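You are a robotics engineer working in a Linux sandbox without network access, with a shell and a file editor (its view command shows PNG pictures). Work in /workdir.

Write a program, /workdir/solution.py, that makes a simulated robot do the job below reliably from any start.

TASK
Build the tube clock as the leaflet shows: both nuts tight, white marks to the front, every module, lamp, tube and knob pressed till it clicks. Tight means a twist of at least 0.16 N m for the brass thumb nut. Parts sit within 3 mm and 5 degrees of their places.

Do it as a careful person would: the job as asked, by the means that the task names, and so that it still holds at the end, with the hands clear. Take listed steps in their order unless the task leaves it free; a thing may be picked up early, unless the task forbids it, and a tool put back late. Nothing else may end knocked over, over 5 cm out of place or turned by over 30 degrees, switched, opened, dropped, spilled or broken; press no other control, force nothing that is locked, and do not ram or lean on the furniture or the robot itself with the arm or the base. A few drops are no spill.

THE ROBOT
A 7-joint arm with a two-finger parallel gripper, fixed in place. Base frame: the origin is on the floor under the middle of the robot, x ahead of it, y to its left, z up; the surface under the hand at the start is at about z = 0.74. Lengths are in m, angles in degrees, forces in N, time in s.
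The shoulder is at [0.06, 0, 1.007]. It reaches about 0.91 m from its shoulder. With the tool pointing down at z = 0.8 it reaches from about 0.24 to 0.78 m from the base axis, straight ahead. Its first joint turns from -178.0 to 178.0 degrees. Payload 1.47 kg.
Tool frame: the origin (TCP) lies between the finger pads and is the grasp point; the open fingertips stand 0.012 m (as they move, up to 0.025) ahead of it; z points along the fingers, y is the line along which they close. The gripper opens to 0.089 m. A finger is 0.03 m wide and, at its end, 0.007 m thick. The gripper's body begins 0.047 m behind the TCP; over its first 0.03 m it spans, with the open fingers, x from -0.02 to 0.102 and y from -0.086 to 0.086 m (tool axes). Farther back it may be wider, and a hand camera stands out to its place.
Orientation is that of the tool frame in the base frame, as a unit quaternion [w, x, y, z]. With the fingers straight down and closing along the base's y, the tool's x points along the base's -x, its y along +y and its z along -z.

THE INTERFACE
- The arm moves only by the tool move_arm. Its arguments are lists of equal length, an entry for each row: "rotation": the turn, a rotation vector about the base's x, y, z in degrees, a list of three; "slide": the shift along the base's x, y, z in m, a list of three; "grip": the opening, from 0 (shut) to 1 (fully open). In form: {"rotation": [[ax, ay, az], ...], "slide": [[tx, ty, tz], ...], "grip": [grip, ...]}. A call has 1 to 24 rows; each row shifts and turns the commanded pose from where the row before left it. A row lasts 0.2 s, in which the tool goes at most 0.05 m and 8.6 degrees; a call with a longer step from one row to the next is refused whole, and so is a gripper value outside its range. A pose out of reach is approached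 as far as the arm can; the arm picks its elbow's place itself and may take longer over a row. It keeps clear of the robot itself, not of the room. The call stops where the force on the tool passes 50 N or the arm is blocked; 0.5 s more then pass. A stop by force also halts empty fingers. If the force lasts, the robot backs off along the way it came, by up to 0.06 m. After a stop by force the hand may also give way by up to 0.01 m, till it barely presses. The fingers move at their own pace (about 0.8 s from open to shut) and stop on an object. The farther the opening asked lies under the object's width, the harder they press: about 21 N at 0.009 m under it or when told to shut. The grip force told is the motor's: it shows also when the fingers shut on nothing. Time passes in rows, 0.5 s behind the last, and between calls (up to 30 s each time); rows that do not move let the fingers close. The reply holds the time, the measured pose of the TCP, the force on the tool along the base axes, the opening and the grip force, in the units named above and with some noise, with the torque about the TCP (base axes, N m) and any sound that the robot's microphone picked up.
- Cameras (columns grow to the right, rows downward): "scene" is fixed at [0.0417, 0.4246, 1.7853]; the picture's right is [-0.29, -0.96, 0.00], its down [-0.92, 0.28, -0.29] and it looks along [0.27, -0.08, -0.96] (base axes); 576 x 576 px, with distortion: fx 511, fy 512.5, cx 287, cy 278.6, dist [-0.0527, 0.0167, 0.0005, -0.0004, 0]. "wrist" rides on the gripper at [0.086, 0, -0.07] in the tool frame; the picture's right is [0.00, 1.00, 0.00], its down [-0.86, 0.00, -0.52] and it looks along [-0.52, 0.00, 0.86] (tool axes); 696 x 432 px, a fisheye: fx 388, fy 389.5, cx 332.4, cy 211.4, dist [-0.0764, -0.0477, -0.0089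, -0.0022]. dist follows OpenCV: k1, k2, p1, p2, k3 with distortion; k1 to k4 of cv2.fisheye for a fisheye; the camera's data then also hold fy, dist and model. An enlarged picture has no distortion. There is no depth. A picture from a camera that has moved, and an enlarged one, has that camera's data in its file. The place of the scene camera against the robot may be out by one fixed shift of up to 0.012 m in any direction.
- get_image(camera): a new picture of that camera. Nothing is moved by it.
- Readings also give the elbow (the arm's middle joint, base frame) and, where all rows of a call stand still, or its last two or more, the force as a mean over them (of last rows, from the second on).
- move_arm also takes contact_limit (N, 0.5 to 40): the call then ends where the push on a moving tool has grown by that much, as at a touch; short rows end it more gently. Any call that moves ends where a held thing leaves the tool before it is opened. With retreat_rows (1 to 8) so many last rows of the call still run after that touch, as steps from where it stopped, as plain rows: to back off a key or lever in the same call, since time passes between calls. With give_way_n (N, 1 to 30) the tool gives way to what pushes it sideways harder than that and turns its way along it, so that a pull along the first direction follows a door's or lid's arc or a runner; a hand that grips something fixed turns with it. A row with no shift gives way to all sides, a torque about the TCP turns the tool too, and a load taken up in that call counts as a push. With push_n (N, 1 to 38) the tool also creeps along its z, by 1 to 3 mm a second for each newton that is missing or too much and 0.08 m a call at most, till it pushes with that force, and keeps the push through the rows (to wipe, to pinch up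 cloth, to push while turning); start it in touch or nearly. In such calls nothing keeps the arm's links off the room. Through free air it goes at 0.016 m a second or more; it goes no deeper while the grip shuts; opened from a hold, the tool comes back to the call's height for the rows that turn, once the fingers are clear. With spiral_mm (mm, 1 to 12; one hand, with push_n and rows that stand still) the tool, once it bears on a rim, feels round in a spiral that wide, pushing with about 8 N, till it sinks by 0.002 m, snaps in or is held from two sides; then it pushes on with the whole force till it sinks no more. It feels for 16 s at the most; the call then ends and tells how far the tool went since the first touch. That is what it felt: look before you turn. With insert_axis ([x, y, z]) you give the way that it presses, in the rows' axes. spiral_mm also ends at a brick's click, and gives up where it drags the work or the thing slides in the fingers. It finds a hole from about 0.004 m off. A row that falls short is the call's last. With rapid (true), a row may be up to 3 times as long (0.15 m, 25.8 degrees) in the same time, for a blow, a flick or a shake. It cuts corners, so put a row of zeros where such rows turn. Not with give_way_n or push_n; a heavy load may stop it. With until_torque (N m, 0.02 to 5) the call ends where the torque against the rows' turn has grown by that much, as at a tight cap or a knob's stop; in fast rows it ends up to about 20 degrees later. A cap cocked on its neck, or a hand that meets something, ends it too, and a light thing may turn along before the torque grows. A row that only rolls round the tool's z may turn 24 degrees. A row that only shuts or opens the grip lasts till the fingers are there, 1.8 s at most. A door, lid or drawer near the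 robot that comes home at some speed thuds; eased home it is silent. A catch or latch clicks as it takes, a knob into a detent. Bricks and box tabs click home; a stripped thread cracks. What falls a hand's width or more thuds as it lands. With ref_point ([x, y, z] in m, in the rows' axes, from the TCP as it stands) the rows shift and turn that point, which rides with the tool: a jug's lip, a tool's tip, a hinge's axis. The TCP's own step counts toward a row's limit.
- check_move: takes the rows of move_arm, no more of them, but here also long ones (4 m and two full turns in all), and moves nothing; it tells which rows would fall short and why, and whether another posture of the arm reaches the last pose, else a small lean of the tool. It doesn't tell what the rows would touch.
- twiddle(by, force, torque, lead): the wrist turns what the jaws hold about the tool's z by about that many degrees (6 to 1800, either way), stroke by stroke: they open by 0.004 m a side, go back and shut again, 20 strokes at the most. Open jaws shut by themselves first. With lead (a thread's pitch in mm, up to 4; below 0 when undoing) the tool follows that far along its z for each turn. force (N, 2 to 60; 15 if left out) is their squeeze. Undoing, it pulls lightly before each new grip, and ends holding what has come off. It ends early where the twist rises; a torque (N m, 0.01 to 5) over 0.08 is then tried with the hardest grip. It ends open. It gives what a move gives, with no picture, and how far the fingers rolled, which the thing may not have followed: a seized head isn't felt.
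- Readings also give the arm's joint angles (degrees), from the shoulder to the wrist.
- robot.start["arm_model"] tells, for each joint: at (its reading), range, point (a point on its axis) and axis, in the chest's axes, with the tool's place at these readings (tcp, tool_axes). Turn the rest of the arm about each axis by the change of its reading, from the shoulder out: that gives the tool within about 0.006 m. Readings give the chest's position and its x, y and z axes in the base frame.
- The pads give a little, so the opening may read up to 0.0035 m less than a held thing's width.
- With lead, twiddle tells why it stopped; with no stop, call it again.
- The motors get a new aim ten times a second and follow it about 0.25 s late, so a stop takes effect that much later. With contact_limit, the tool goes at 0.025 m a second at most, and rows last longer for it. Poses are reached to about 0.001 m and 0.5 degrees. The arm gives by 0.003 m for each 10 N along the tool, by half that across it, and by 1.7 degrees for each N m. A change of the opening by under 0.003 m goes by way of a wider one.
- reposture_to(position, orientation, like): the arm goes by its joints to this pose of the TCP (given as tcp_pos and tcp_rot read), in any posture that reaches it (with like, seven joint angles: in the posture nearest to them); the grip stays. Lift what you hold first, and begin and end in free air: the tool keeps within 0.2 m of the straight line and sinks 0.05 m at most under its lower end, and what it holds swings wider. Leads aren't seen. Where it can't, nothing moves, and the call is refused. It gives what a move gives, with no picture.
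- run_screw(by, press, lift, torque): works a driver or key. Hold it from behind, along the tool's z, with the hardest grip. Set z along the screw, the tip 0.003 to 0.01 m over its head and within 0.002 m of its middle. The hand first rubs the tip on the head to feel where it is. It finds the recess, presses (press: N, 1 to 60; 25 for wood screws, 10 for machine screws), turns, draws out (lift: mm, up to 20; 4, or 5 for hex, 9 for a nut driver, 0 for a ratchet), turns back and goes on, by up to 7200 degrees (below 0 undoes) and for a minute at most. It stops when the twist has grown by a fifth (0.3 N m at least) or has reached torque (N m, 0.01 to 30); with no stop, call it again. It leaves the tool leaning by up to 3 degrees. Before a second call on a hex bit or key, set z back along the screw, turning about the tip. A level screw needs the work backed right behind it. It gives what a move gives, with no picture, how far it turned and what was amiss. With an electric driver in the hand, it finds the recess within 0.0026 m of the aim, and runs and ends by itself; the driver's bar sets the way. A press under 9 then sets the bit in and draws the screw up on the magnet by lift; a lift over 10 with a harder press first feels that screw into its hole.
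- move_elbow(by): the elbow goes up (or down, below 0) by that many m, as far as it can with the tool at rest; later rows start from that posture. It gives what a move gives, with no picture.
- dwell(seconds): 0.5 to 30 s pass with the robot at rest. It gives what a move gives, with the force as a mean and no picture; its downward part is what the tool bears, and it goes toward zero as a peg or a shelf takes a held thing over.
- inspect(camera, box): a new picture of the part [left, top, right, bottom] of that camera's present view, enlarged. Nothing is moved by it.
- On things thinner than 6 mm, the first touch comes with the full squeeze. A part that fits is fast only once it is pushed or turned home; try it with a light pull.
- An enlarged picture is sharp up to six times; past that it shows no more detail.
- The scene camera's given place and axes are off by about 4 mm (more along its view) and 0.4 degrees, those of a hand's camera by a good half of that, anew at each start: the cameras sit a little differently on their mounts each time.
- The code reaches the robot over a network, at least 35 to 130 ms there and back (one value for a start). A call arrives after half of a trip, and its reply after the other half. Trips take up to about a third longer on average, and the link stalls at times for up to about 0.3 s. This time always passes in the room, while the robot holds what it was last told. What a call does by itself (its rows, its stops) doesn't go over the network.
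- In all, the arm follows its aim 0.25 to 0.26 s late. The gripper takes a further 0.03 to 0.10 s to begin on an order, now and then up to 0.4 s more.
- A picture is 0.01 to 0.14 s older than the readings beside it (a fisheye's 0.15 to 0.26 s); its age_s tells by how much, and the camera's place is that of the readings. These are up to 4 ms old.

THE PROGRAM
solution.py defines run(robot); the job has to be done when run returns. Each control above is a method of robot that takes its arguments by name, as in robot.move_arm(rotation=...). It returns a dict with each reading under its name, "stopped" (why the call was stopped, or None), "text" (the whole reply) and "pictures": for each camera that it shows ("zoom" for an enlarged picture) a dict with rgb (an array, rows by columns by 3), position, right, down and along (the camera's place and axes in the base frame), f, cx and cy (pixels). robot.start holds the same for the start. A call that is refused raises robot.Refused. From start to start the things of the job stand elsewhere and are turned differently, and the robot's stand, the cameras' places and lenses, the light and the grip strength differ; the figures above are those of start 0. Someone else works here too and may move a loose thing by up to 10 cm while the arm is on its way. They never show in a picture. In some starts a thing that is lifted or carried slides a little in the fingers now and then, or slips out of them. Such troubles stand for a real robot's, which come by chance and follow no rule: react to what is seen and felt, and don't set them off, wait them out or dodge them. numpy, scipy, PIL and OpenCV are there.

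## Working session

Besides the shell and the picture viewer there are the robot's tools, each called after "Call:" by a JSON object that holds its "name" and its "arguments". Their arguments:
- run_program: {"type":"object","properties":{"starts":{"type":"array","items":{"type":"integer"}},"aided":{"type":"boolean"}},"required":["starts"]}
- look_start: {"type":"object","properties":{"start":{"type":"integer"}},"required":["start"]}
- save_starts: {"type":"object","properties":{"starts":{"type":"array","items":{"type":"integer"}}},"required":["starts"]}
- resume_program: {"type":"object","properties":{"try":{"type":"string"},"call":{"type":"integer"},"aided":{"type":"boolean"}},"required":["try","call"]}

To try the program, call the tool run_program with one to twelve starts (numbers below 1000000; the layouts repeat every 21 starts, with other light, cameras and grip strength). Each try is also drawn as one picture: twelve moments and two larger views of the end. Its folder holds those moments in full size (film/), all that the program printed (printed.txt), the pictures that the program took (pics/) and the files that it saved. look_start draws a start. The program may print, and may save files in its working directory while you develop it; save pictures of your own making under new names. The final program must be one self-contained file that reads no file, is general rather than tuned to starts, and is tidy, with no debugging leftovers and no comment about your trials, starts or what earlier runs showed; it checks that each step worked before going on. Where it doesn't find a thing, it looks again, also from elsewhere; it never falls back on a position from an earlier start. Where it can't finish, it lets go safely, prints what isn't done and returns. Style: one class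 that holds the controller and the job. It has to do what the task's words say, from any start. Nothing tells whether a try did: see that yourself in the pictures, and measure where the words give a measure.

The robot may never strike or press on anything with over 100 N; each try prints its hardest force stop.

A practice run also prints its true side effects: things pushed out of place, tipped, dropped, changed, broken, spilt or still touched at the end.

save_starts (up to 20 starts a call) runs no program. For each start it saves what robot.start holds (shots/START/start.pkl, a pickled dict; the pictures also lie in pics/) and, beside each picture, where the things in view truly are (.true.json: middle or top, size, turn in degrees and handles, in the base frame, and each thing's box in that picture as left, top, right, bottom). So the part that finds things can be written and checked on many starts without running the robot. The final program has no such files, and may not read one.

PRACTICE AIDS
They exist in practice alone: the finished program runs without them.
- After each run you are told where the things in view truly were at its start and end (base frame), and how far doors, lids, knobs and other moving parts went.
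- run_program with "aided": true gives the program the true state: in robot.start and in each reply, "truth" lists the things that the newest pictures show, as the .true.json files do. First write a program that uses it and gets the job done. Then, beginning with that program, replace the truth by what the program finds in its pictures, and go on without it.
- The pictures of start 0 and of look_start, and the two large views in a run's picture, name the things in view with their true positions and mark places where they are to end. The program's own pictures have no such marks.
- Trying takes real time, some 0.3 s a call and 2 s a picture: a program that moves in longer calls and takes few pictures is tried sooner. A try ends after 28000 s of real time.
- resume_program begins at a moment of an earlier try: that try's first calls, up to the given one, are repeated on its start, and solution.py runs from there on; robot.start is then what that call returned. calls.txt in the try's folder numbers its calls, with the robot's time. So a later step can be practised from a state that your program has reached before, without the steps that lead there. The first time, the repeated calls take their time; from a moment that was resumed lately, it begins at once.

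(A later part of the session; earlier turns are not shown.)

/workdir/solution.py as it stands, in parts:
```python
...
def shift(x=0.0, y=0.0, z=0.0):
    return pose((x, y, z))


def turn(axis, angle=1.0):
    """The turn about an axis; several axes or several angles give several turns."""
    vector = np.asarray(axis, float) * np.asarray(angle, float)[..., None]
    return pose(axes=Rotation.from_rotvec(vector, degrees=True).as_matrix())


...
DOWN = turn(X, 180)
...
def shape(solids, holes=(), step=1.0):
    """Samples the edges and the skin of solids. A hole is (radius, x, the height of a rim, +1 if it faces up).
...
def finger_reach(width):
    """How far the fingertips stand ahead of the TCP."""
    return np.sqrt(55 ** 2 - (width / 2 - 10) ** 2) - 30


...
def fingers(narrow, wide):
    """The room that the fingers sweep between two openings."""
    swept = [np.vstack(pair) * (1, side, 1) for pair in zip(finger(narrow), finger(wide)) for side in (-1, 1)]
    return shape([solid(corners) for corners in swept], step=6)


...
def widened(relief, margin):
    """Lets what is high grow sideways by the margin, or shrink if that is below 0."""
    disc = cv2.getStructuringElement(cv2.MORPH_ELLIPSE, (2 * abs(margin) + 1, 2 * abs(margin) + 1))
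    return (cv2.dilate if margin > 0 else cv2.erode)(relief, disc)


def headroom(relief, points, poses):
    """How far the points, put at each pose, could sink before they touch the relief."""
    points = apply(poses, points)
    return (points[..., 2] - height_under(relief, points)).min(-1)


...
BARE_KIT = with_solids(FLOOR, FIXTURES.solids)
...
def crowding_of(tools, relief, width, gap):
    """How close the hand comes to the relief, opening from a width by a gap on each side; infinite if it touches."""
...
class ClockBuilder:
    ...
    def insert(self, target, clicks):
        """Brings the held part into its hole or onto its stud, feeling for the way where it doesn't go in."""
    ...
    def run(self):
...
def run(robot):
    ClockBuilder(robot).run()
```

Call:
{"name": "run_program", "arguments": {"starts": [86,87,88,89,91,92,93,94,75,76]}}

```text
start 86: the program ran to its end; ended at 1342 s after 583 calls; force stops 0; side effects: none; picture: runs/038_start86/film.png
truly, at the start (base frame, m): brass spacer middle [0.324, 0.584, 0.759], turned 1.0 degrees; brass spacer middle [0.161, 0.618, 0.759], turned -174.0 degrees; gold fascia middle [0.135, 0.302, 0.752], turned 136.0 degrees; brass thumb nut middle [0.334, 0.163, 0.76], turned -155.0 degrees; brass thumb nut middle [0.38, 0.137, 0.76], turned 20.0 degrees; digit tube middle [0.088, 0.612, 0.793], turned -45.0 degrees; digit tube middle [0.042, 0.658, 0.793], turned -10.0 degrees; digit tube middle [-0.004, 0.704, 0.793], turned -95.0 degrees; digit tube middle [0.442, 0.258, 0.793], turned -25.0 degrees; digit tube middle [0.488, 0.212, 0.793], turned -115.0 degrees; digit tube middle [0.534, 0.166, 0.793], turned -45.0 degrees; colon lamp middle [-0.053, 0.647, 0.787],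 turned -45.0 degrees; colon lamp middle [0.477, 0.117, 0.787], turned -45.0 degrees; red power module middle [0.148, 0.679, 0.768], turned -45.0 degrees; blue timer module middle [0.085, 0.742, 0.766], turned 45.0 degrees; yellow receiver module middle [0.509, 0.318, 0.767], turned -45.0 degrees
truly, at the end (base frame, m): gold fascia middle [0.252, 0.421, 0.792], turned 135.0 degrees; brass thumb nut middle [0.36, 0.314, 0.802], turned 104.0 degrees; brass thumb nut middle [0.145, 0.529, 0.802], turned -3.0 degrees; digit tube middle [0.172, 0.502, 0.817], turned -45.0 degrees; digit tube middle [0.197, 0.477, 0.817], turned -45.0 degrees; digit tube middle [0.24, 0.434, 0.817], turned -45.0 degrees; digit tube middle [0.333, 0.341, 0.817], turned -45.0 degrees; digit tube middle [0.308, 0.366, 0.817], turned -45.0 degrees; digit tube middle [0.265, 0.409, 0.817], turned -45.0 degrees; colon lamp middle [0.218, 0.455, 0.811], turned -46.0 degrees; colon lamp middle [0.286, 0.388, 0.811], turned -44.0 degrees; red power module middle [0.244, 0.515, 0.79], turned -45.0 degrees; blue timer module middle [0.295, 0.464, 0.787], turned -45.0 degrees; yellow receiver module middle [0.346, 0.413, 0.788], turned -46.0 degrees; cream setting knob middle [0.197, 0.561, 0.797], turned 6.0 degrees; cream setting knob middle [0.392, 0.366, 0.797], turned -29.0 degrees
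Trying again: the fingers didn't close on the fascia.
The clock is built.

start 87: the program ran to its end; ended at 1163 s after 539 calls; force stops 0; side effects: none; picture: runs/038_start87/film.png
truly, at the start (base frame, m): brass spacer middle [0.329, 0.69, 0.759], turned -131.0 degrees; brass spacer middle [0.055, 0.576, 0.759], turned -144.0 degrees; gold fascia middle [0.316, 0.344, 0.768], turned -45.0 degrees; brass thumb nut middle [0.495, 0.17, 0.76], turned -45.0 degrees; brass thumb nut middle [0.537, 0.127, 0.76], turned -45.0 degrees; digit tube middle [0.23, 0.612, 0.793], turned -45.0 degrees; digit tube middle [0.184, 0.658, 0.793], turned -10.0 degrees; digit tube middle [0.138, 0.704, 0.793], turned -95.0 degrees; digit tube middle [0.53, 0.214, 0.765], turned 109.0 degrees; digit tube middle [0.559, 0.192, 0.765], turned -46.0 degrees; digit tube middle [0.675, 0.166, 0.793], turned -45.0 degrees; colon lamp middle [0.088, 0.647, 0.787], turned -45.0 degrees; colon lamp middle [0.619, 0.117, 0.787], turned -45.0 degrees; red power module middle [0.29, 0.679, 0.768], turned -45.0 degrees; blue timer module middle [0.251, 0.735, 0.761], turned -147.0 degrees; yellow receiver module middle [0.65, 0.318, 0.767], turned -45.0 degrees
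truly, at the end (base frame, m): gold fascia middle [0.393, 0.422, 0.792], turned -45.0 degrees; brass thumb nut middle [0.501, 0.314, 0.802], turned -149.0 degrees; brass thumb nut middle [0.286, 0.529, 0.802], turned -110.0 degrees; digit tube middle [0.313, 0.502, 0.817], turned -45.0 degrees; digit tube middle [0.339, 0.477, 0.817], turned -45.0 degrees; digit tube middle [0.381, 0.435, 0.817], turned -45.0 degrees; digit tube middle [0.474, 0.341, 0.817], turned -45.0 degrees; digit tube middle [0.449, 0.367, 0.817], turned -45.0 degrees; digit tube middle [0.406, 0.409, 0.817], turned -45.0 degrees; colon lamp middle [0.36, 0.456, 0.811], turned -43.0 degrees; colon lamp middle [0.428, 0.388, 0.811], turned -44.0 degrees; red power module middle [0.385, 0.515, 0.791], turned -45.0 degrees; blue timer module middle [0.436, 0.464, 0.787], turned -45.0 degrees; yellow receiver module middle [0.487, 0.413, 0.788], turned -45.0 degrees; cream setting knob middle [0.534, 0.367, 0.797], turned -26.0 degrees; cream setting knob middle [0.338, 0.562, 0.797], turned -160.0 degrees
The clock is built.

start 88: the program ran to its end; ended at 1102 s after 506 calls; force stops 0; side effects: none; picture: runs/038_start88/film.png
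truly, at the start (base frame, m): brass spacer middle [0.385, 0.623, 0.759], turned -48.0 degrees; brass spacer middle [0.324, 0.661, 0.759], turned -145.0 degrees; gold fascia middle [0.245, 0.415, 0.768], turned -45.0 degrees; brass thumb nut middle [0.424, 0.24, 0.76], turned -45.0 degrees; brass thumb nut middle [0.467, 0.198, 0.76], turned -45.0 degrees; digit tube middle [0.202, 0.651, 0.776], turned -82.0 degrees; digit tube middle [0.113, 0.728, 0.793], turned -10.0 degrees; digit tube middle [0.067, 0.774, 0.793], turned -95.0 degrees; digit tube middle [0.513, 0.329, 0.793], turned -25.0 degrees; digit tube middle [0.559, 0.283, 0.793], turned -115.0 degrees; digit tube middle [0.605, 0.237, 0.793], turned -45.0 degrees; colon lamp middle [0.018, 0.718, 0.787], turned -45.0 degrees; colon lamp middle [0.548, 0.187, 0.787], turned -45.0 degrees; red power module middle [0.219, 0.75, 0.768], turned -45.0 degrees; blue timer module middle [0.155, 0.813, 0.766], turned 45.0 degrees; yellow receiver module middle [0.58, 0.389, 0.767], turned -45.0 degrees
truly, at the end (base frame, m): gold fascia middle [0.324, 0.494, 0.792], turned -45.0 degrees; brass thumb nut middle [0.431, 0.385, 0.802], turned -151.0 degrees; brass thumb nut middle [0.216, 0.6, 0.802], turned -119.0 degrees; digit tube middle [0.242, 0.573, 0.817], turned -45.0 degrees; digit tube middle [0.268, 0.548, 0.817], turned -45.0 degrees; digit tube middle [0.31, 0.506, 0.817], turned -45.0 degrees; digit tube middle [0.404, 0.412, 0.817], turned -43.0 degrees; digit tube middle [0.378, 0.438, 0.817], turned -45.0 degrees; digit tube middle [0.336, 0.48, 0.817], turned -45.0 degrees; colon lamp middle [0.289, 0.527, 0.811], turned -45.0 degrees; colon lamp middle [0.357, 0.459, 0.811], turned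 -44.0 degrees; red power module middle [0.314, 0.586, 0.79], turned -45.0 degrees; blue timer module middle [0.365, 0.536, 0.787], turned -45.0 degrees; yellow receiver module middle [0.417, 0.484, 0.789], turned -45.0 degrees; cream setting knob middle [0.463, 0.438, 0.797], turned -113.0 degrees; cream setting knob middle [0.268, 0.633, 0.797], turned -33.0 degrees
The clock is built.

start 89: the program ran to its end; ended at 1169 s after 529 calls; force stops 0; side effects: none; picture: runs/038_start89/film.png
truly, at the start (base frame, m): brass spacer middle [0.235, 0.494, 0.759], turned 129.0 degrees; brass spacer middle [0.268, 0.732, 0.759], turned -87.0 degrees; gold fascia middle [0.316, 0.344, 0.768], turned -45.0 degrees; brass thumb nut middle [0.495, 0.17, 0.76], turned -45.0 degrees; brass thumb nut middle [0.535, 0.112, 0.76], turned 134.0 degrees; digit tube middle [0.23, 0.612, 0.793], turned -45.0 degrees; digit tube middle [0.184, 0.658, 0.793], turned -10.0 degrees; digit tube middle [0.138, 0.704, 0.793], turned -95.0 degrees; digit tube middle [0.583, 0.258, 0.793], turned -25.0 degrees; digit tube middle [0.629, 0.212, 0.793], turned -115.0 degrees; digit tube middle [0.675, 0.166, 0.793], turned -45.0 degrees; colon lamp middle [0.088, 0.647, 0.787], turned -45.0 degrees; colon lamp middle [0.619, 0.117, 0.787], turned -45.0 degrees; red power module middle [0.29, 0.679, 0.768], turned -45.0 degrees; blue timer module middle [0.226, 0.743, 0.766], turned 45.0 degrees; yellow receiver module middle [0.65, 0.318, 0.767], turned -45.0 degrees
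truly, at the end (base frame, m): gold fascia middle [0.394, 0.422, 0.792], turned -45.0 degrees; brass thumb nut middle [0.501, 0.315, 0.802], turned 174.0 degrees; brass thumb nut middle [0.286, 0.53, 0.802], turned 14.0 degrees; digit tube middle [0.313, 0.503, 0.817], turned -44.0 degrees; digit tube middle [0.338, 0.478, 0.817], turned -45.0 degrees; digit tube middle [0.381, 0.435, 0.817], turned -45.0 degrees; digit tube middle [0.474, 0.342, 0.817], turned -45.0 degrees; digit tube middle [0.449, 0.367, 0.817], turned -45.0 degrees; digit tube middle [0.406, 0.41, 0.817], turned -45.0 degrees; colon lamp middle [0.36, 0.456, 0.811], turned -45.0 degrees; colon lamp middle [0.428, 0.389, 0.811], turned -44.0 degrees; red power module middle [0.385, 0.516, 0.79], turned -45.0 degrees; blue timer module middle [0.436, 0.465, 0.787], turned -45.0 degrees; yellow receiver module middle [0.487, 0.414, 0.789], turned -45.0 degrees; cream setting knob middle [0.534, 0.367, 0.797], turned -27.0 degrees; cream setting knob middle [0.338, 0.562, 0.797], turned 0.0 degrees
Trying again: the spacer has slipped.
Trying again: the fingers didn't close on the nut.
The clock is built.

start 91: the program ran to its end; ended at 1141 s after 514 calls; force stops 0; side effects: none; picture: runs/038_start91/film.png
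truly, at the start (base frame, m): brass spacer middle [0.423, 0.594, 0.759], turned 108.0 degrees; brass spacer middle [0.278, 0.778, 0.759], turned -19.0 degrees; gold fascia middle [0.281, 0.38, 0.768], turned -45.0 degrees; brass thumb nut middle [0.46, 0.205, 0.76], turned -45.0 degrees; brass thumb nut middle [0.513, 0.176, 0.76], turned 81.0 degrees; digit tube middle [0.194, 0.647, 0.793], turned -45.0 degrees; digit tube middle [0.148, 0.693, 0.793], turned -10.0 degrees; digit tube middle [0.102, 0.739, 0.793], turned -95.0 degrees; digit tube middle [0.548, 0.294, 0.793], turned -25.0 degrees; digit tube middle [0.594, 0.248, 0.793], turned -115.0 degrees; digit tube middle [0.64, 0.202, 0.793], turned -45.0 degrees; colon lamp middle [0.053, 0.682, 0.787], turned -45.0 degrees; colon lamp middle [0.583, 0.152, 0.787], turned -45.0 degrees; red power module middle [0.28, 0.714, 0.763], turned -46.0 degrees; blue timer module middle [0.191, 0.778, 0.766], turned 45.0 degrees; yellow receiver module middle [0.615, 0.354, 0.767], turned -45.0 degrees
truly, at the end (base frame, m): gold fascia middle [0.358, 0.458, 0.792], turned -45.0 degrees; brass thumb nut middle [0.466, 0.35, 0.802], turned -145.0 degrees; brass thumb nut middle [0.251, 0.565, 0.802], turned 0.0 degrees; digit tube middle [0.278, 0.538, 0.817], turned -45.0 degrees; digit tube middle [0.303, 0.513, 0.817], turned -45.0 degrees; digit tube middle [0.346, 0.47, 0.817], turned -45.0 degrees; digit tube middle [0.439, 0.377, 0.817], turned -45.0 degrees; digit tube middle [0.414, 0.402, 0.817], turned -45.0 degrees; digit tube middle [0.371, 0.445, 0.817], turned -45.0 degrees; colon lamp middle [0.325, 0.491, 0.811], turned -42.0 degrees; colon lamp middle [0.393, 0.424, 0.811], turned -44.0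 degrees; red power module middle [0.35, 0.55, 0.79], turned -45.0 degrees; blue timer module middle [0.401, 0.5, 0.787], turned -45.0 degrees; yellow receiver module middle [0.452, 0.449, 0.788], turned -45.0 degrees; cream setting knob middle [0.499, 0.403, 0.797], turned -21.0 degrees; cream setting knob middle [0.303, 0.597, 0.797], turned 13.0 degrees
The clock is built.

start 92: the program ran to its end; ended at 1290 s after 589 calls; force stops 0; side effects: none; picture: runs/038_start92/film.png
truly, at the start (base frame, m): brass spacer middle [0.089, 0.416, 0.747], turned -170.0 degrees; brass spacer middle [-0.006, 0.641, 0.747], turned 94.0 degrees; gold fascia middle [0.281, 0.309, 0.768], turned -45.0 degrees; brass thumb nut middle [0.46, 0.134, 0.76], turned -45.0 degrees; brass thumb nut middle [0.502, 0.092, 0.76], turned -45.0 degrees; digit tube middle [0.194, 0.576, 0.793], turned -45.0 degrees; digit tube middle [0.148, 0.622, 0.793], turned -10.0 degrees; digit tube middle [0.102, 0.668, 0.793], turned -95.0 degrees; digit tube middle [0.548, 0.223, 0.793], turned -25.0 degrees; digit tube middle [0.621, 0.239, 0.765], turned 135.0 degrees; digit tube middle [0.642, 0.199, 0.765], turned 149.0 degrees; colon lamp middle [0.053, 0.612, 0.787], turned -45.0 degrees; colon lamp middle [0.583, 0.081, 0.787], turned -45.0 degrees; red power module middle [0.254, 0.644, 0.768], turned -45.0 degrees; blue timer module middle [0.191, 0.707, 0.766], turned 45.0 degrees; yellow receiver module middle [0.615, 0.283, 0.767], turned -45.0 degrees
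truly, at the end (base frame, m): gold fascia middle [0.358, 0.387, 0.792], turned -45.0 degrees; brass thumb nut middle [0.466, 0.279, 0.802], turned -148.0 degrees; brass thumb nut middle [0.251, 0.494, 0.802], turned -178.0 degrees; digit tube middle [0.277, 0.467, 0.817], turned -46.0 degrees; digit tube middle [0.303, 0.442, 0.817], turned -45.0 degrees; digit tube middle [0.345, 0.399, 0.817], turned -45.0 degrees; digit tube middle [0.439, 0.306, 0.817], turned -45.0 degrees; digit tube middle [0.413, 0.332, 0.817], turned -44.0 degrees; digit tube middle [0.371, 0.374, 0.817], turned -45.0 degrees; colon lamp middle [0.324, 0.421, 0.811], turned -45.0 degrees; colon lamp middle [0.392, 0.353, 0.811], turned -44.0 degrees; red power module middle [0.349, 0.48, 0.79], turned -45.0 degrees; blue timer module middle [0.4, 0.429, 0.787], turned -45.0 degrees; yellow receiver module middle [0.452, 0.378, 0.788], turned -44.0 degrees; cream setting knob middle [0.498, 0.332, 0.797], turned -40.0 degrees; cream setting knob middle [0.303, 0.527, 0.797], turned 10.0 degrees
Trying again: the nut has slipped.
The clock is built.

start 93: the program ran to its end; ended at 1139 s after 531 calls; force stops 0; side effects: none; picture: runs/038_start93/film.png
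truly, at the start (base frame, m): brass spacer middle [0.052, 0.504, 0.747], turned -47.0 degrees; brass spacer middle [0.141, 0.499, 0.759], turned 35.0 degrees; gold fascia middle [0.316, 0.344, 0.768], turned -45.0 degrees; brass thumb nut middle [0.498, 0.147, 0.76], turned -88.0 degrees; brass thumb nut middle [0.537, 0.127, 0.76], turned -45.0 degrees; digit tube middle [0.23, 0.612, 0.793], turned -45.0 degrees; digit tube middle [0.184, 0.658, 0.793], turned -10.0 degrees; digit tube middle [0.138, 0.704, 0.793], turned -95.0 degrees; digit tube middle [0.583, 0.258, 0.793], turned -25.0 degrees; digit tube middle [0.629, 0.212, 0.793], turned -115.0 degrees; digit tube middle [0.675, 0.166, 0.793], turned -45.0 degrees; colon lamp middle [0.088, 0.647, 0.787], turned -45.0 degrees; colon lamp middle [0.619, 0.117, 0.787], turned -45.0 degrees; red power module middle [0.29, 0.679, 0.768], turned -45.0 degrees; blue timer module middle [0.226, 0.743, 0.766], turned 45.0 degrees; yellow receiver module middle [0.65, 0.318, 0.767], turned -45.0 degrees
truly, at the end (base frame, m): gold fascia middle [0.394, 0.422, 0.792], turned -45.0 degrees; brass thumb nut middle [0.501, 0.314, 0.802], turned 92.0 degrees; brass thumb nut middle [0.286, 0.529, 0.802], turned -111.0 degrees; digit tube middle [0.313, 0.502, 0.817], turned -45.0 degrees; digit tube middle [0.339, 0.477, 0.817], turned -45.0 degrees; digit tube middle [0.381, 0.435, 0.817], turned -45.0 degrees; digit tube middle [0.474, 0.341, 0.817], turned -44.0 degrees; digit tube middle [0.449, 0.367, 0.817], turned -45.0 degrees; digit tube middle [0.406, 0.409, 0.817], turned -45.0 degrees; colon lamp middle [0.36, 0.456, 0.811], turned -45.0 degrees; colon lamp middle [0.428, 0.388, 0.811], turned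 -44.0 degrees; red power module middle [0.385, 0.515, 0.79], turned -45.0 degrees; blue timer module middle [0.436, 0.464, 0.787], turned -45.0 degrees; yellow receiver module middle [0.487, 0.413, 0.788], turned -45.0 degrees; cream setting knob middle [0.534, 0.367, 0.797], turned -19.0 degrees; cream setting knob middle [0.339, 0.562, 0.797], turned 149.0 degrees
Trying again: the fingers met something on their way to the nut.
Trying again: the fingers met something on their way to the nut.
Trying again: the fingers met something on their way to the nut.
The clock is built.

start 94: the program ran to its end; ended at 1254 s after 563 calls; force stops 0; side effects: none; picture: runs/038_start94/film.png
truly, at the start (base frame, m): brass spacer middle [0.037, 0.551, 0.759], turned 89.0 degrees; brass spacer middle [0.062, 0.724, 0.747], turned 44.0 degrees; gold fascia middle [0.316, 0.344, 0.768], turned -45.0 degrees; brass thumb nut middle [0.495, 0.17, 0.76], turned -45.0 degrees; brass thumb nut middle [0.537, 0.127, 0.76], turned -45.0 degrees; digit tube middle [0.23, 0.612, 0.793], turned -45.0 degrees; digit tube middle [0.184, 0.658, 0.793], turned -10.0 degrees; digit tube middle [0.138, 0.704, 0.793], turned -95.0 degrees; digit tube middle [0.583, 0.258, 0.793], turned -25.0 degrees; digit tube middle [0.629, 0.212, 0.793], turned -115.0 degrees; digit tube middle [0.675, 0.166, 0.793], turned -45.0 degrees; colon lamp middle [0.088, 0.647, 0.787], turned -45.0 degrees; colon lamp middle [0.619, 0.117, 0.787], turned -45.0 degrees; red power module middle [0.29, 0.679, 0.768], turned -45.0 degrees; blue timer module middle [0.226, 0.743, 0.766], turned 45.0 degrees; yellow receiver module middle [0.65, 0.318, 0.767], turned -45.0 degrees
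truly, at the end (base frame, m): gold fascia middle [0.394, 0.422, 0.792], turned -45.0 degrees; brass thumb nut middle [0.501, 0.315, 0.802], turned -144.0 degrees; brass thumb nut middle [0.286, 0.53, 0.802], turned -116.0 degrees; digit tube middle [0.313, 0.503, 0.817], turned -45.0 degrees; digit tube middle [0.339, 0.477, 0.817], turned -45.0 degrees; digit tube middle [0.381, 0.435, 0.817], turned -46.0 degrees; digit tube middle [0.474, 0.342, 0.817], turned -45.0 degrees; digit tube middle [0.449, 0.367, 0.817], turned -45.0 degrees; digit tube middle [0.406, 0.41, 0.817], turned -45.0 degrees; colon lamp middle [0.36, 0.456, 0.811], turned -45.0 degrees; colon lamp middle [0.428, 0.388, 0.811], turned -44.0 degrees; red power module middle [0.385, 0.516, 0.79], turned -45.0 degrees; blue timer module middle [0.436, 0.465, 0.787], turned -45.0 degrees; yellow receiver module middle [0.487, 0.414, 0.789], turned -45.0 degrees; cream setting knob middle [0.338, 0.562, 0.797], turned -18.0 degrees; cream setting knob middle [0.534, 0.367, 0.797], turned -23.0 degrees
Trying again: the knob is no longer where it was.
The clock is built.

start 75: the program ran to its end; ended at 1075 s after 491 calls; force stops 0; side effects: none; picture: runs/038_start75/film.png
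truly, at the start (base frame, m): brass spacer middle [0.076, 0.515, 0.759], turned 102.0 degrees; gold fascia middle [0.316, 0.274, 0.768], turned -45.0 degrees; brass thumb nut middle [0.495, 0.099, 0.76], turned -45.0 degrees; brass thumb nut middle [0.537, 0.057, 0.76], turned -45.0 degrees; digit tube middle [0.23, 0.541, 0.793], turned -45.0 degrees; digit tube middle [0.184, 0.587, 0.793], turned -10.0 degrees; digit tube middle [0.138, 0.633, 0.793], turned -95.0 degrees; digit tube middle [0.583, 0.187, 0.793], turned -25.0 degrees; digit tube middle [0.629, 0.142, 0.793], turned -115.0 degrees; digit tube middle [0.675, 0.096, 0.793], turned -45.0 degrees; colon lamp middle [0.088, 0.576, 0.787], turned -45.0 degrees; colon lamp middle [0.619, 0.046, 0.787], turned -45.0 degrees; red power module middle [0.29, 0.608, 0.768], turned -45.0 degrees; blue timer module middle [0.226, 0.672, 0.766], turned 45.0 degrees; yellow receiver module middle [0.65, 0.248, 0.767], turned -45.0 degrees; cream setting knob middle [0.7, 0.198, 0.761], turned -45.0 degrees
truly, at the end (base frame, m): gold fascia middle [0.394, 0.351, 0.792], turned -45.0 degrees; brass thumb nut middle [0.501, 0.244, 0.802], turned -154.0 degrees; brass thumb nut middle [0.286, 0.459, 0.802], turned -106.0 degrees; digit tube middle [0.313, 0.432, 0.817], turned -45.0 degrees; digit tube middle [0.338, 0.406, 0.817], turned -45.0 degrees; digit tube middle [0.381, 0.364, 0.817], turned -45.0 degrees; digit tube middle [0.474, 0.271, 0.817], turned -44.0 degrees; digit tube middle [0.449, 0.296, 0.817], turned -45.0 degrees; digit tube middle [0.406, 0.339, 0.817], turned -45.0 degrees; colon lamp middle [0.36, 0.385, 0.811], turned -45.0 degrees; colon lamp middle [0.428, 0.317, 0.811],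 turned -44.0 degrees; red power module middle [0.385, 0.445, 0.789], turned -45.0 degrees; blue timer module middle [0.436, 0.394, 0.787], turned -44.0 degrees; yellow receiver module middle [0.487, 0.343, 0.788], turned -45.0 degrees; cream setting knob middle [0.534, 0.296, 0.797], turned -38.0 degrees; cream setting knob middle [0.338, 0.491, 0.797], turned 2.0 degrees
The clock is built.

start 76: the program ran to its end; ended at 1071 s after 501 calls; force stops 0; side effects: none; picture: runs/038_start76/film.png
truly, at the start (base frame, m): brass spacer middle [0.019, 0.54, 0.747], turned 134.0 degrees; brass spacer middle [0.331, 0.728, 0.759], turned -108.0 degrees; gold fascia middle [0.316, 0.344, 0.768], turned -45.0 degrees; brass thumb nut middle [0.495, 0.17, 0.76], turned -45.0 degrees; brass thumb nut middle [0.537, 0.127, 0.76], turned -45.0 degrees; digit tube middle [0.23, 0.612, 0.793], turned -45.0 degrees; digit tube middle [0.184, 0.658, 0.793], turned -10.0 degrees; digit tube middle [0.138, 0.704, 0.793], turned -95.0 degrees; digit tube middle [0.583, 0.258, 0.793], turned -25.0 degrees; digit tube middle [0.629, 0.212, 0.793], turned -115.0 degrees; digit tube middle [0.675, 0.166, 0.793], turned -45.0 degrees; colon lamp middle [0.088, 0.647, 0.787], turned -45.0 degrees; colon lamp middle [0.619, 0.117, 0.787], turned -45.0 degrees; red power module middle [0.29, 0.679, 0.768], turned -45.0 degrees; blue timer module middle [0.226, 0.743, 0.766], turned 45.0 degrees; yellow receiver module middle [0.65, 0.318, 0.767], turned -45.0 degrees
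truly, at the end (base frame, m): gold fascia middle [0.394, 0.422, 0.792], turned -45.0 degrees; brass thumb nut middle [0.501, 0.315, 0.802], turned -150.0 degrees; brass thumb nut middle [0.286, 0.53, 0.802], turned -101.0 degrees; digit tube middle [0.313, 0.503, 0.817], turned -45.0 degrees; digit tube middle [0.338, 0.478, 0.817], turned -45.0 degrees; digit tube middle [0.381, 0.435, 0.817], turned -45.0 degrees; digit tube middle [0.474, 0.342, 0.817], turned -45.0 degrees; digit tube middle [0.449, 0.367, 0.817], turned -45.0 degrees; digit tube middle [0.406, 0.41, 0.817], turned -45.0 degrees; colon lamp middle [0.36, 0.456, 0.811], turned -45.0 degrees; colon lamp middle [0.427, 0.388, 0.811], turned -44.0 degrees; red power module middle [0.385, 0.516, 0.79], turned -45.0 degrees; blue timer module middle [0.436, 0.465, 0.788], turned -46.0 degrees; yellow receiver module middle [0.487, 0.414, 0.788], turned -45.0 degrees; cream setting knob middle [0.533, 0.367, 0.797], turned -25.0 degrees; cream setting knob middle [0.338, 0.562, 0.797], turned 106.0 degrees
The clock is built.
```

View /workdir/runs/038_start87/film.png

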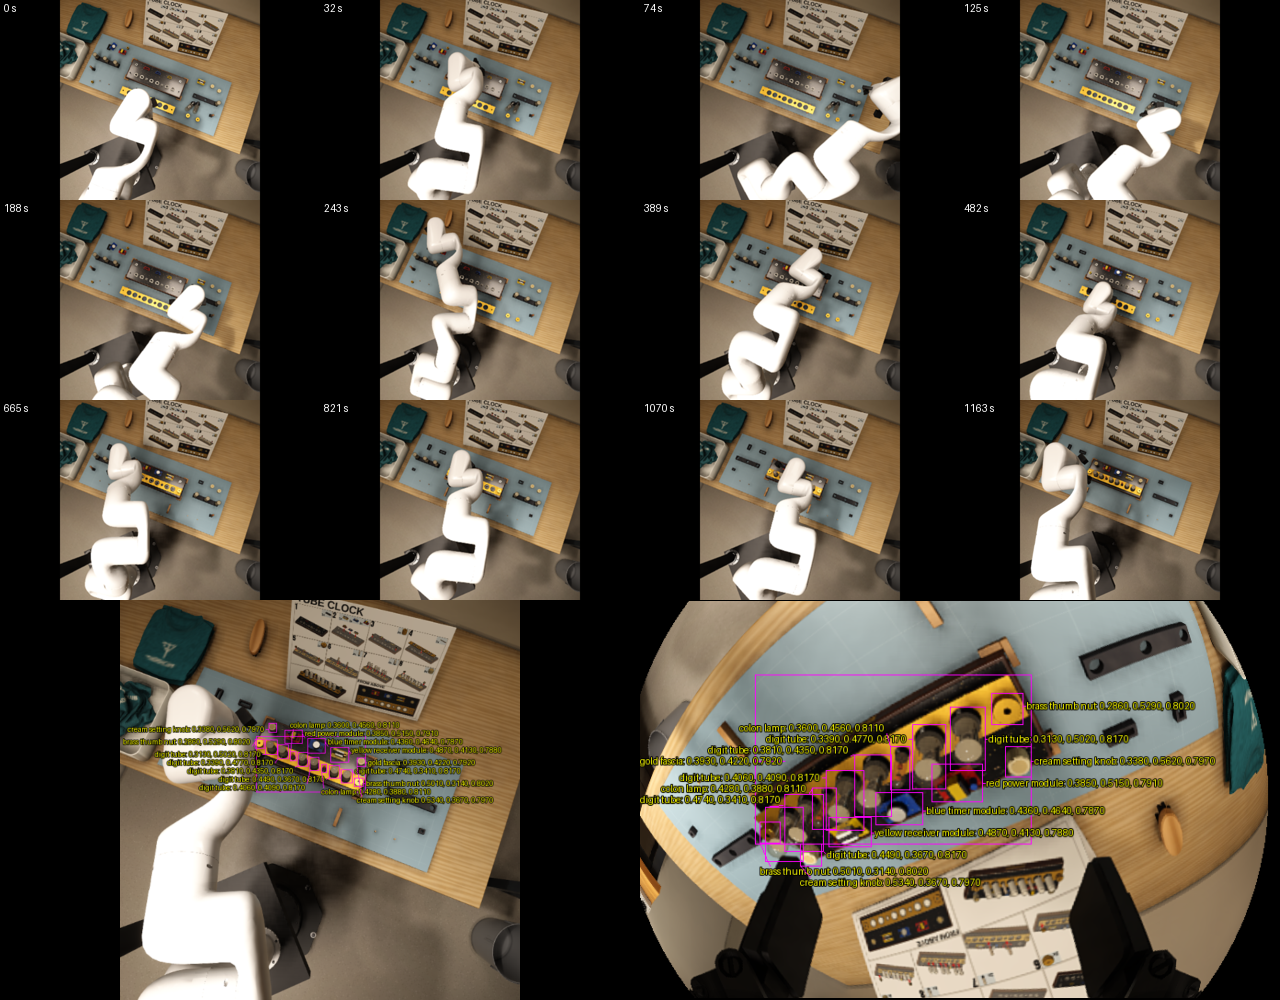

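```bash
cd /workdir; for s in 86 94 93; do echo $s; grep -B1 twiddle runs/038_start$s/calls.txt | tr '\n' ';'; echo; done; awk '$1>=165 && $1<=345 {printf "%s:%s%s ", $1,$2,($4=="move_arm"?"":"["substr($4,1,4)"]")}' runs/038_start93/calls.txt; echo; cd tmp; python - <<'EOF'
import glob,cv2,numpy as np,os
fs=sorted(glob.glob('/workdir/runs/038_start93/pics/*_zoom.png'))
L=[l.split() for l in open('/workdir/runs/038_start93/calls.txt')]
ins=[int(l[0]) for l in L if l[-1]=='inspect']
print(len(fs),len(ins))
ims=[]
for n,f in zip(ins,fs):
    if 170<=n<=300:
        im=cv2.resize(cv2.imread(f),(230,230),interpolation=cv2.INTER_AREA)[::-1,::-1].copy(); cv2.putText(im,str(n),(4,16),0,.6,(0,255,0),2); ims.append(im)
ims=ims[:28]
while len(ims)%7: ims.append(ims[0]*0)
cv2.imwrite('a.png',np.vstack([np.hstack(ims[i:i+7]) for i in range(0,len(ims),7)]))
EOF
```

```text
86
313 771.9 s move_arm;314 785.5 s twiddle;--;384 908.5 s move_arm;385 917.5 s twiddle;--;389 923.1 s move_arm;390 934.0 s twiddle;
94
280 654.3 s move_arm;281 671.4 s twiddle;--;285 676.1 s move_arm;286 687.2 s twiddle;--;356 810.2 s move_arm;357 818.6 s twiddle;--;361 823.5 s move_arm;362 834.6 s twiddle;
93
270 605.6 s move_arm;271 616.9 s twiddle;--;341 739.5 s move_arm;342 751.3 s twiddle;
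165:412.0 166:413.5 167:415.1 168:417.7 169:417.8[insp] 170:419.0 171:420.4 172:422.6 173:424.1 174:425.7 175:425.8[insp] 176:431.9 177:435.1 178:435.1[insp] 179:441.3[move] 180:447.1 181:447.1[insp] 182:448.2 183:449.7 184:450.7 185:452.5 186:453.7[move] 187:459.4 188:459.4[insp] 189:461.3[move] 190:467.1 191:467.2[insp] 192:468.4 193:469.9 194:470.9 195:472.6 196:478.8 197:478.9[insp] 198:480.8[move] 199:486.6 200:486.6[insp] 201:487.8 202:489.3 203:490.3 204:492.1 205:498.0 206:498.1[insp] 207:505.2 208:507.4 209:507.5[insp] 210:508.7 211:510.1 212:511.0 213:512.2 214:514.0 215:517.6 216:517.7[insp] 217:518.8 218:520.1 219:522.9 220:524.4 221:525.3 222:526.2 223:529.0 224:530.0 225:531.5 226:534.1 227:535.1 228:537.9 229:538.9 230:540.4 231:543.0 232:544.0 233:546.9 234:547.9 235:548.8 236:551.4 237:552.4 238:555.2 239:556.2 240:557.2 241:559.8 242:560.7 243:563.5 244:564.5 245:565.5 246:568.1 247:569.1 248:571.9 249:572.8 250:574.0 251:576.6 252:578.0 253:581.0 254:582.0 255:583.0 256:585.5 257:586.5 258:589.3 259:590.3 260:591.5 261:594.1 262:595.1 263:597.9 264:598.9 265:599.9 266:601.2 267:602.2 268:603.6 269:604.6 270:605.6 271:616.9[twid] 272:618.3 273:619.9 274:620.0[insp] 275:626.0 276:629.1 277:629.2[insp] 278:635.9 279:635.9[insp] 280:637.1 281:638.5 282:639.5 283:641.0 284:642.3 285:647.9 286:649.3 287:649.4[insp] 288:650.4 289:651.8 290:654.5 291:656.0 292:656.8 293:657.8 294:660.6 295:661.6 296:663.0 297:665.6 298:666.6 299:669.4 300:670.4 301:671.4 302:674.0 303:675.5 304:678.4 305:679.4 306:680.9 307:683.5 308:684.5 309:687.2 310:688.2 311:689.8 312:692.4 313:693.3 314:696.1 315:697.2 316:698.2 317:700.9 318:702.3 319:705.0 320:706.0 321:707.5 322:710.1 323:711.1 324:713.9 325:714.9 326:715.9 327:718.5 328:719.9 329:722.7 330:723.7 331:724.7 332:727.2 333:728.2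 334:731.0 335:732.0 336:733.0 337:734.4 338:735.4 339:736.8 340:737.7 341:739.5 342:751.3[twid] 343:752.6 344:754.2 345:754.3[insp] 
95 95
```

View /workdir/tmp/a.png

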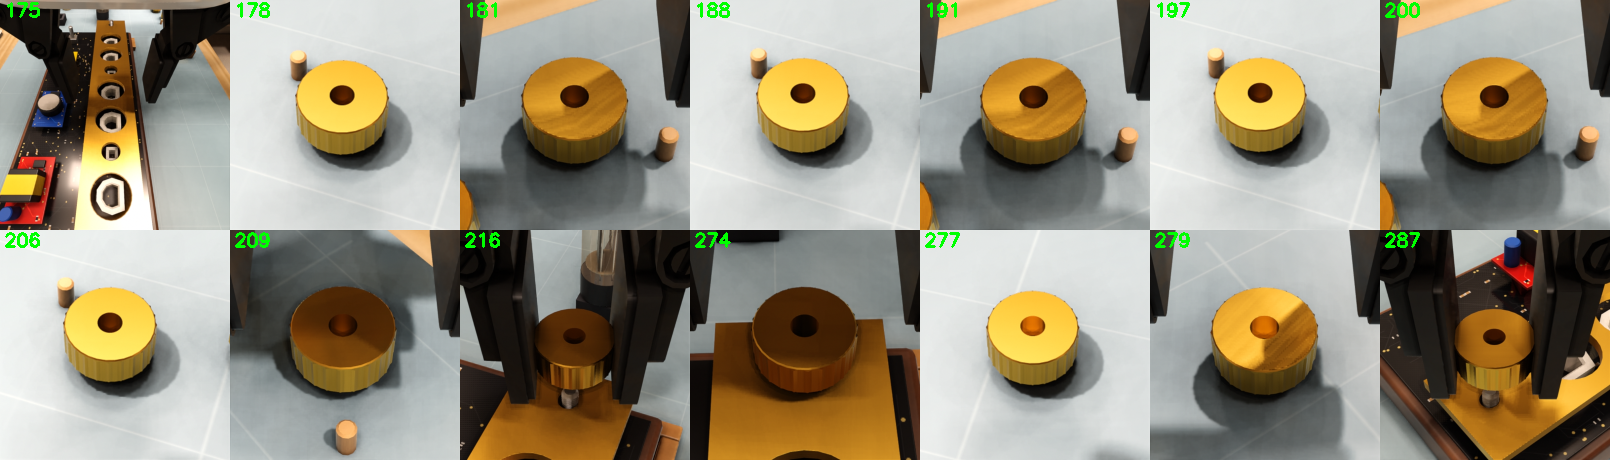

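```bash
cd /workdir/tmp; cat > shz.py <<'EOF'
import glob,cv2,numpy as np,os,sys
def zooms(run,a,b,size=230):
    fs=sorted(glob.glob(f'/workdir/runs/{run}/pics/*_zoom.png'))
    ins=[int(l.split()[0]) for l in open(f'/workdir/runs/{run}/calls.txt') if l.split()[-1]=='inspect']
    ims=[]
    for n,f in zip(ins,fs):
        if a<=n<=b:
            im=cv2.resize(cv2.imread(f),(size,size),interpolation=cv2.INTER_AREA)[::-1,::-1].copy(); cv2.putText(im,'%s:%d'%(run[-2:],n),(4,16),0,.6,(0,255,0),2); ims.append(im)
    return ims
if __name__=='__main__':
    A=sys.argv[1:]; ims=sum([zooms(A[i],int(A[i+1]),int(A[i+2])) for i in range(0,len(A),3)],[])[:35]
    while len(ims)%7: ims.append(ims[0]*0)
    cv2.imwrite('/workdir/tmp/a.png',np.vstack([np.hstack(ims[i:i+7]) for i in range(0,len(ims),7)]))
EOF
python shz.py 038_start86 135 245 038_start89 175 300; python - <<'EOF'
import sys; sys.path.insert(0,'/workdir')
from solution import *
rel=widened(BARE_KIT,2); rng=np.random.default_rng(0); n=miss=0
fine=shape(fingers(24,37).solids,step=1); P=np.vstack([fine.edges[:,:3],fine.skin[:,:3]]); P=P[P[:,2]>15]
for k in range(3000):
    tool=shift(250+rng.uniform(-30,30),-107+rng.uniform(-30,30),3+finger_reach(24))@turn(Z,rng.uniform(0,360))@DOWN
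    if headroom(BARE_KIT,P,tool)<0:
        n+=1; miss+=np.isfinite(crowding_of(tool[None],rel,24,6.5)[0])
print('poses that hit the peg',n,'taken for free',miss)
EOF
```

```text
poses that hit the peg 1075 taken for free 13
```

View /workdir/tmp/a.png

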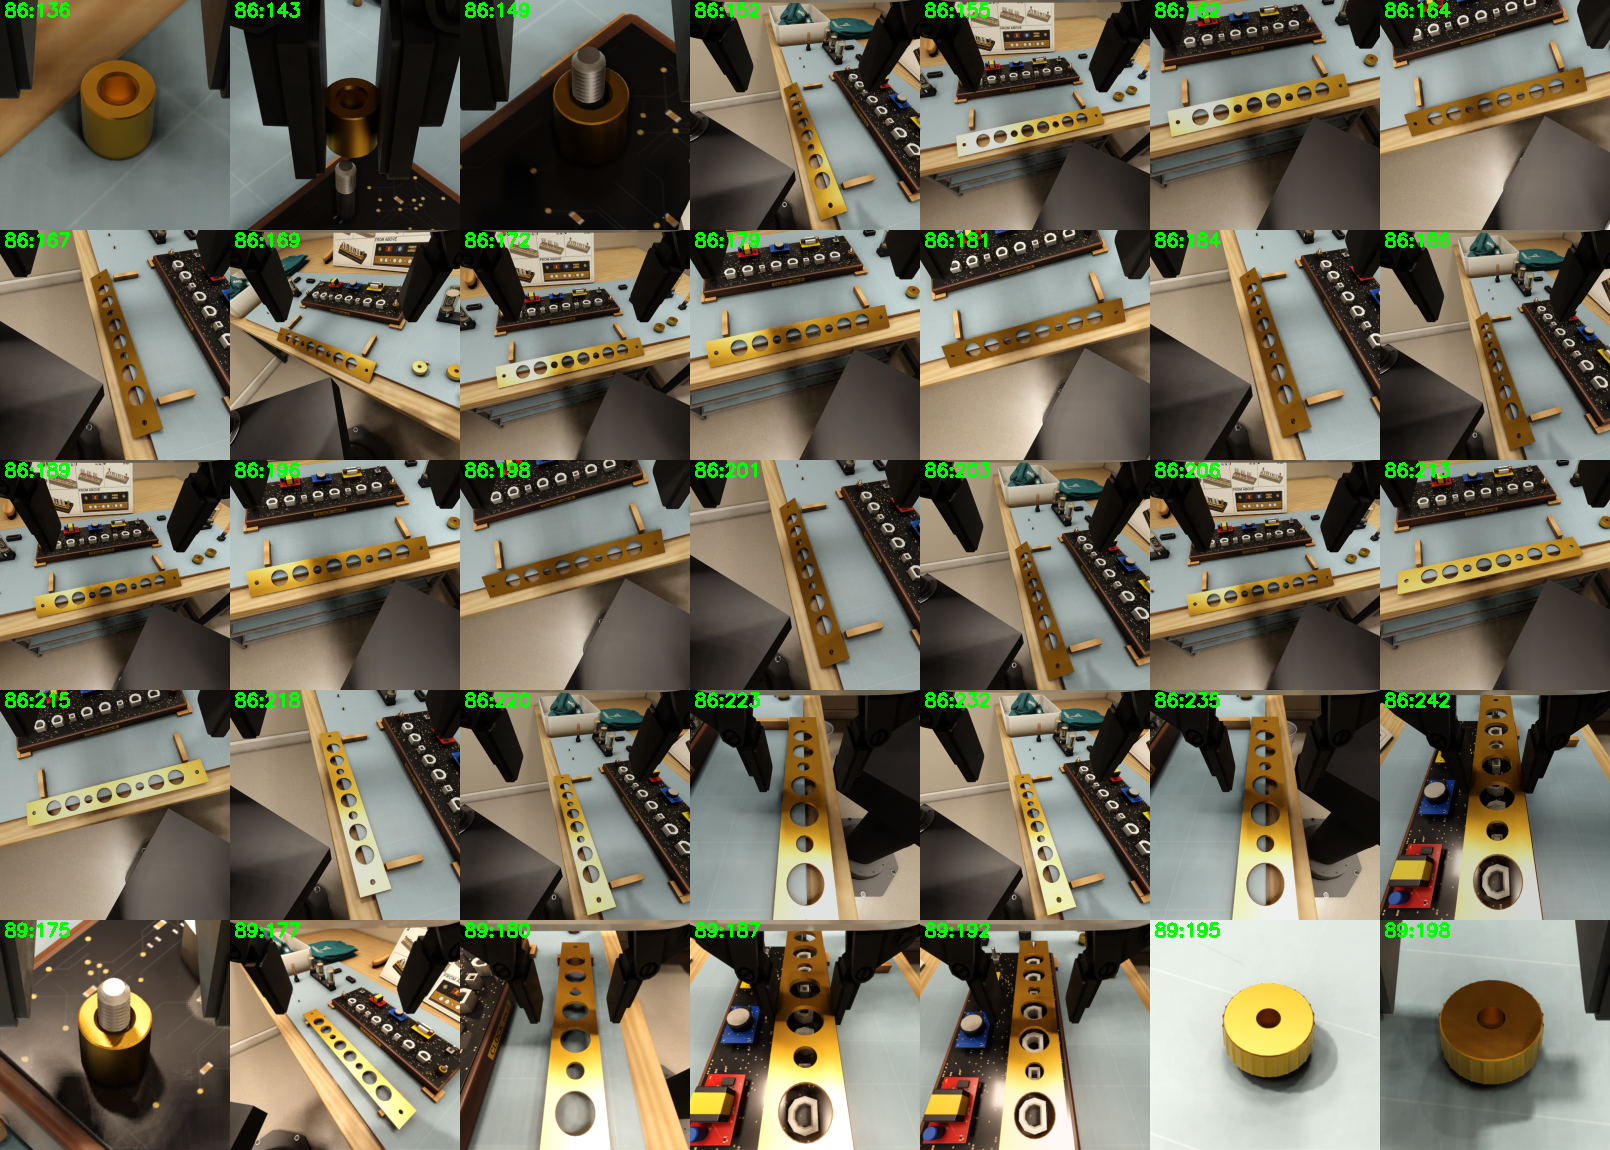

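```bash
cd /workdir && md5sum solution.py tmp/final_038.py && wc -l solution.py && grep -n "tries == 8\|for margin in\|def hand_points\|def dislodge\|def install\|def tighten\|def twist_home" src/*.py
```

```text
9c17ac6eceb1e09f1268fc3a65e11ab6  solution.py
9c17ac6eceb1e09f1268fc3a65e11ab6  tmp/final_038.py
1941 solution.py
src/p2b_hand.py:42:def hand_points(narrow, wide):
src/p6_job.py:484:    def twist_home(self, seat, torque):
src/p6_job.py:492:    def tighten(self, seat):
src/p6_job.py:499:            if is_down and any(self.twist_home(seat, margin * TIGHT) for margin in (1.45, 1.2)):
src/p6_job.py:559:    def dislodge(self, thing):
src/p6_job.py:676:    def install(self, kind):
src/p6_job.py:682:            if not self.loose(kind) or tries == 8 or self.reply["clock"] > PATIENCE:
```

```bash
cd /workdir && cat src/p2b_hand.py
```

```text
# ---------------------------------------------------------------------------
# The hand, in the tool frame.
# ---------------------------------------------------------------------------
WIDEST = 88.5
PAD = np.array([[-15.5, -40], [15.5, -40], [15.5, -2], [13.5, 0], [-13.5, 0], [-15.5, -2]])


def finger_reach(width):
    """How far the fingertips stand ahead of the TCP."""
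    return np.sqrt(55 ** 2 - (width / 2 - 10) ** 2) - 30


def block(x, y, z):
    return np.array(list(itertools.product(x, y, z)), float)


def finger(width):
    """The corners of a finger's pad, its holder and its links."""
    y, tip = width / 2, finger_reach(width)
    links = [(y + 2, tip - 42), (y + 6, tip - 33), (y + 21, tip - 35), (y + 36, tip - 55),
             (54 + 0.39 * width, -38 - 0.3 * width), (54 + 0.39 * width, -95), (0, -60)]
    return [np.array([(x, y + out, tip + z) for x, z in PAD for out in (0, 6.5)]),
            block((-8, 8), (y + 6, y + 13), (tip - 45, tip - 8)),
            np.array([(x, y, z) for y, z in links for x in (-15, 15)])]


@functools.cache
def fingers(narrow, wide):
    """The room that the fingers sweep between two openings."""
    swept = [np.vstack(pair) * (1, side, 1) for pair in zip(finger(narrow), finger(wide)) for side in (-1, 1)]
    return shape([solid(corners) for corners in swept], step=6)


PALM = shape([solid(np.vstack([block((-26, 26), (-53, 53), [-44]), block((-40, 40), (-53, 53), (-130, -150))])),
              solid(block((30, 113), (-17, 17), (-60, -104))), solid(block((-62, -30), (-19, 19), (-75, -138))),
              solid(prism(circle(45, sides=8), -230, -150))], step=5.5)


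@functools.cache
def hand_points(narrow, wide):
    """Points on the outside of the hand, for telling what it would touch."""
    forms = fingers(narrow, wide), PALM
    points = np.vstack([points[:, :3] for form in forms for points in (form.corners, form.edges, form.skin)])
    outer = (points[:, 2] > -80) | (length(points[:, :2]) > 40)
    return points[outer & ((points[:, 2] > -125) | (np.arange(len(points)) % 4 == 0))]
```

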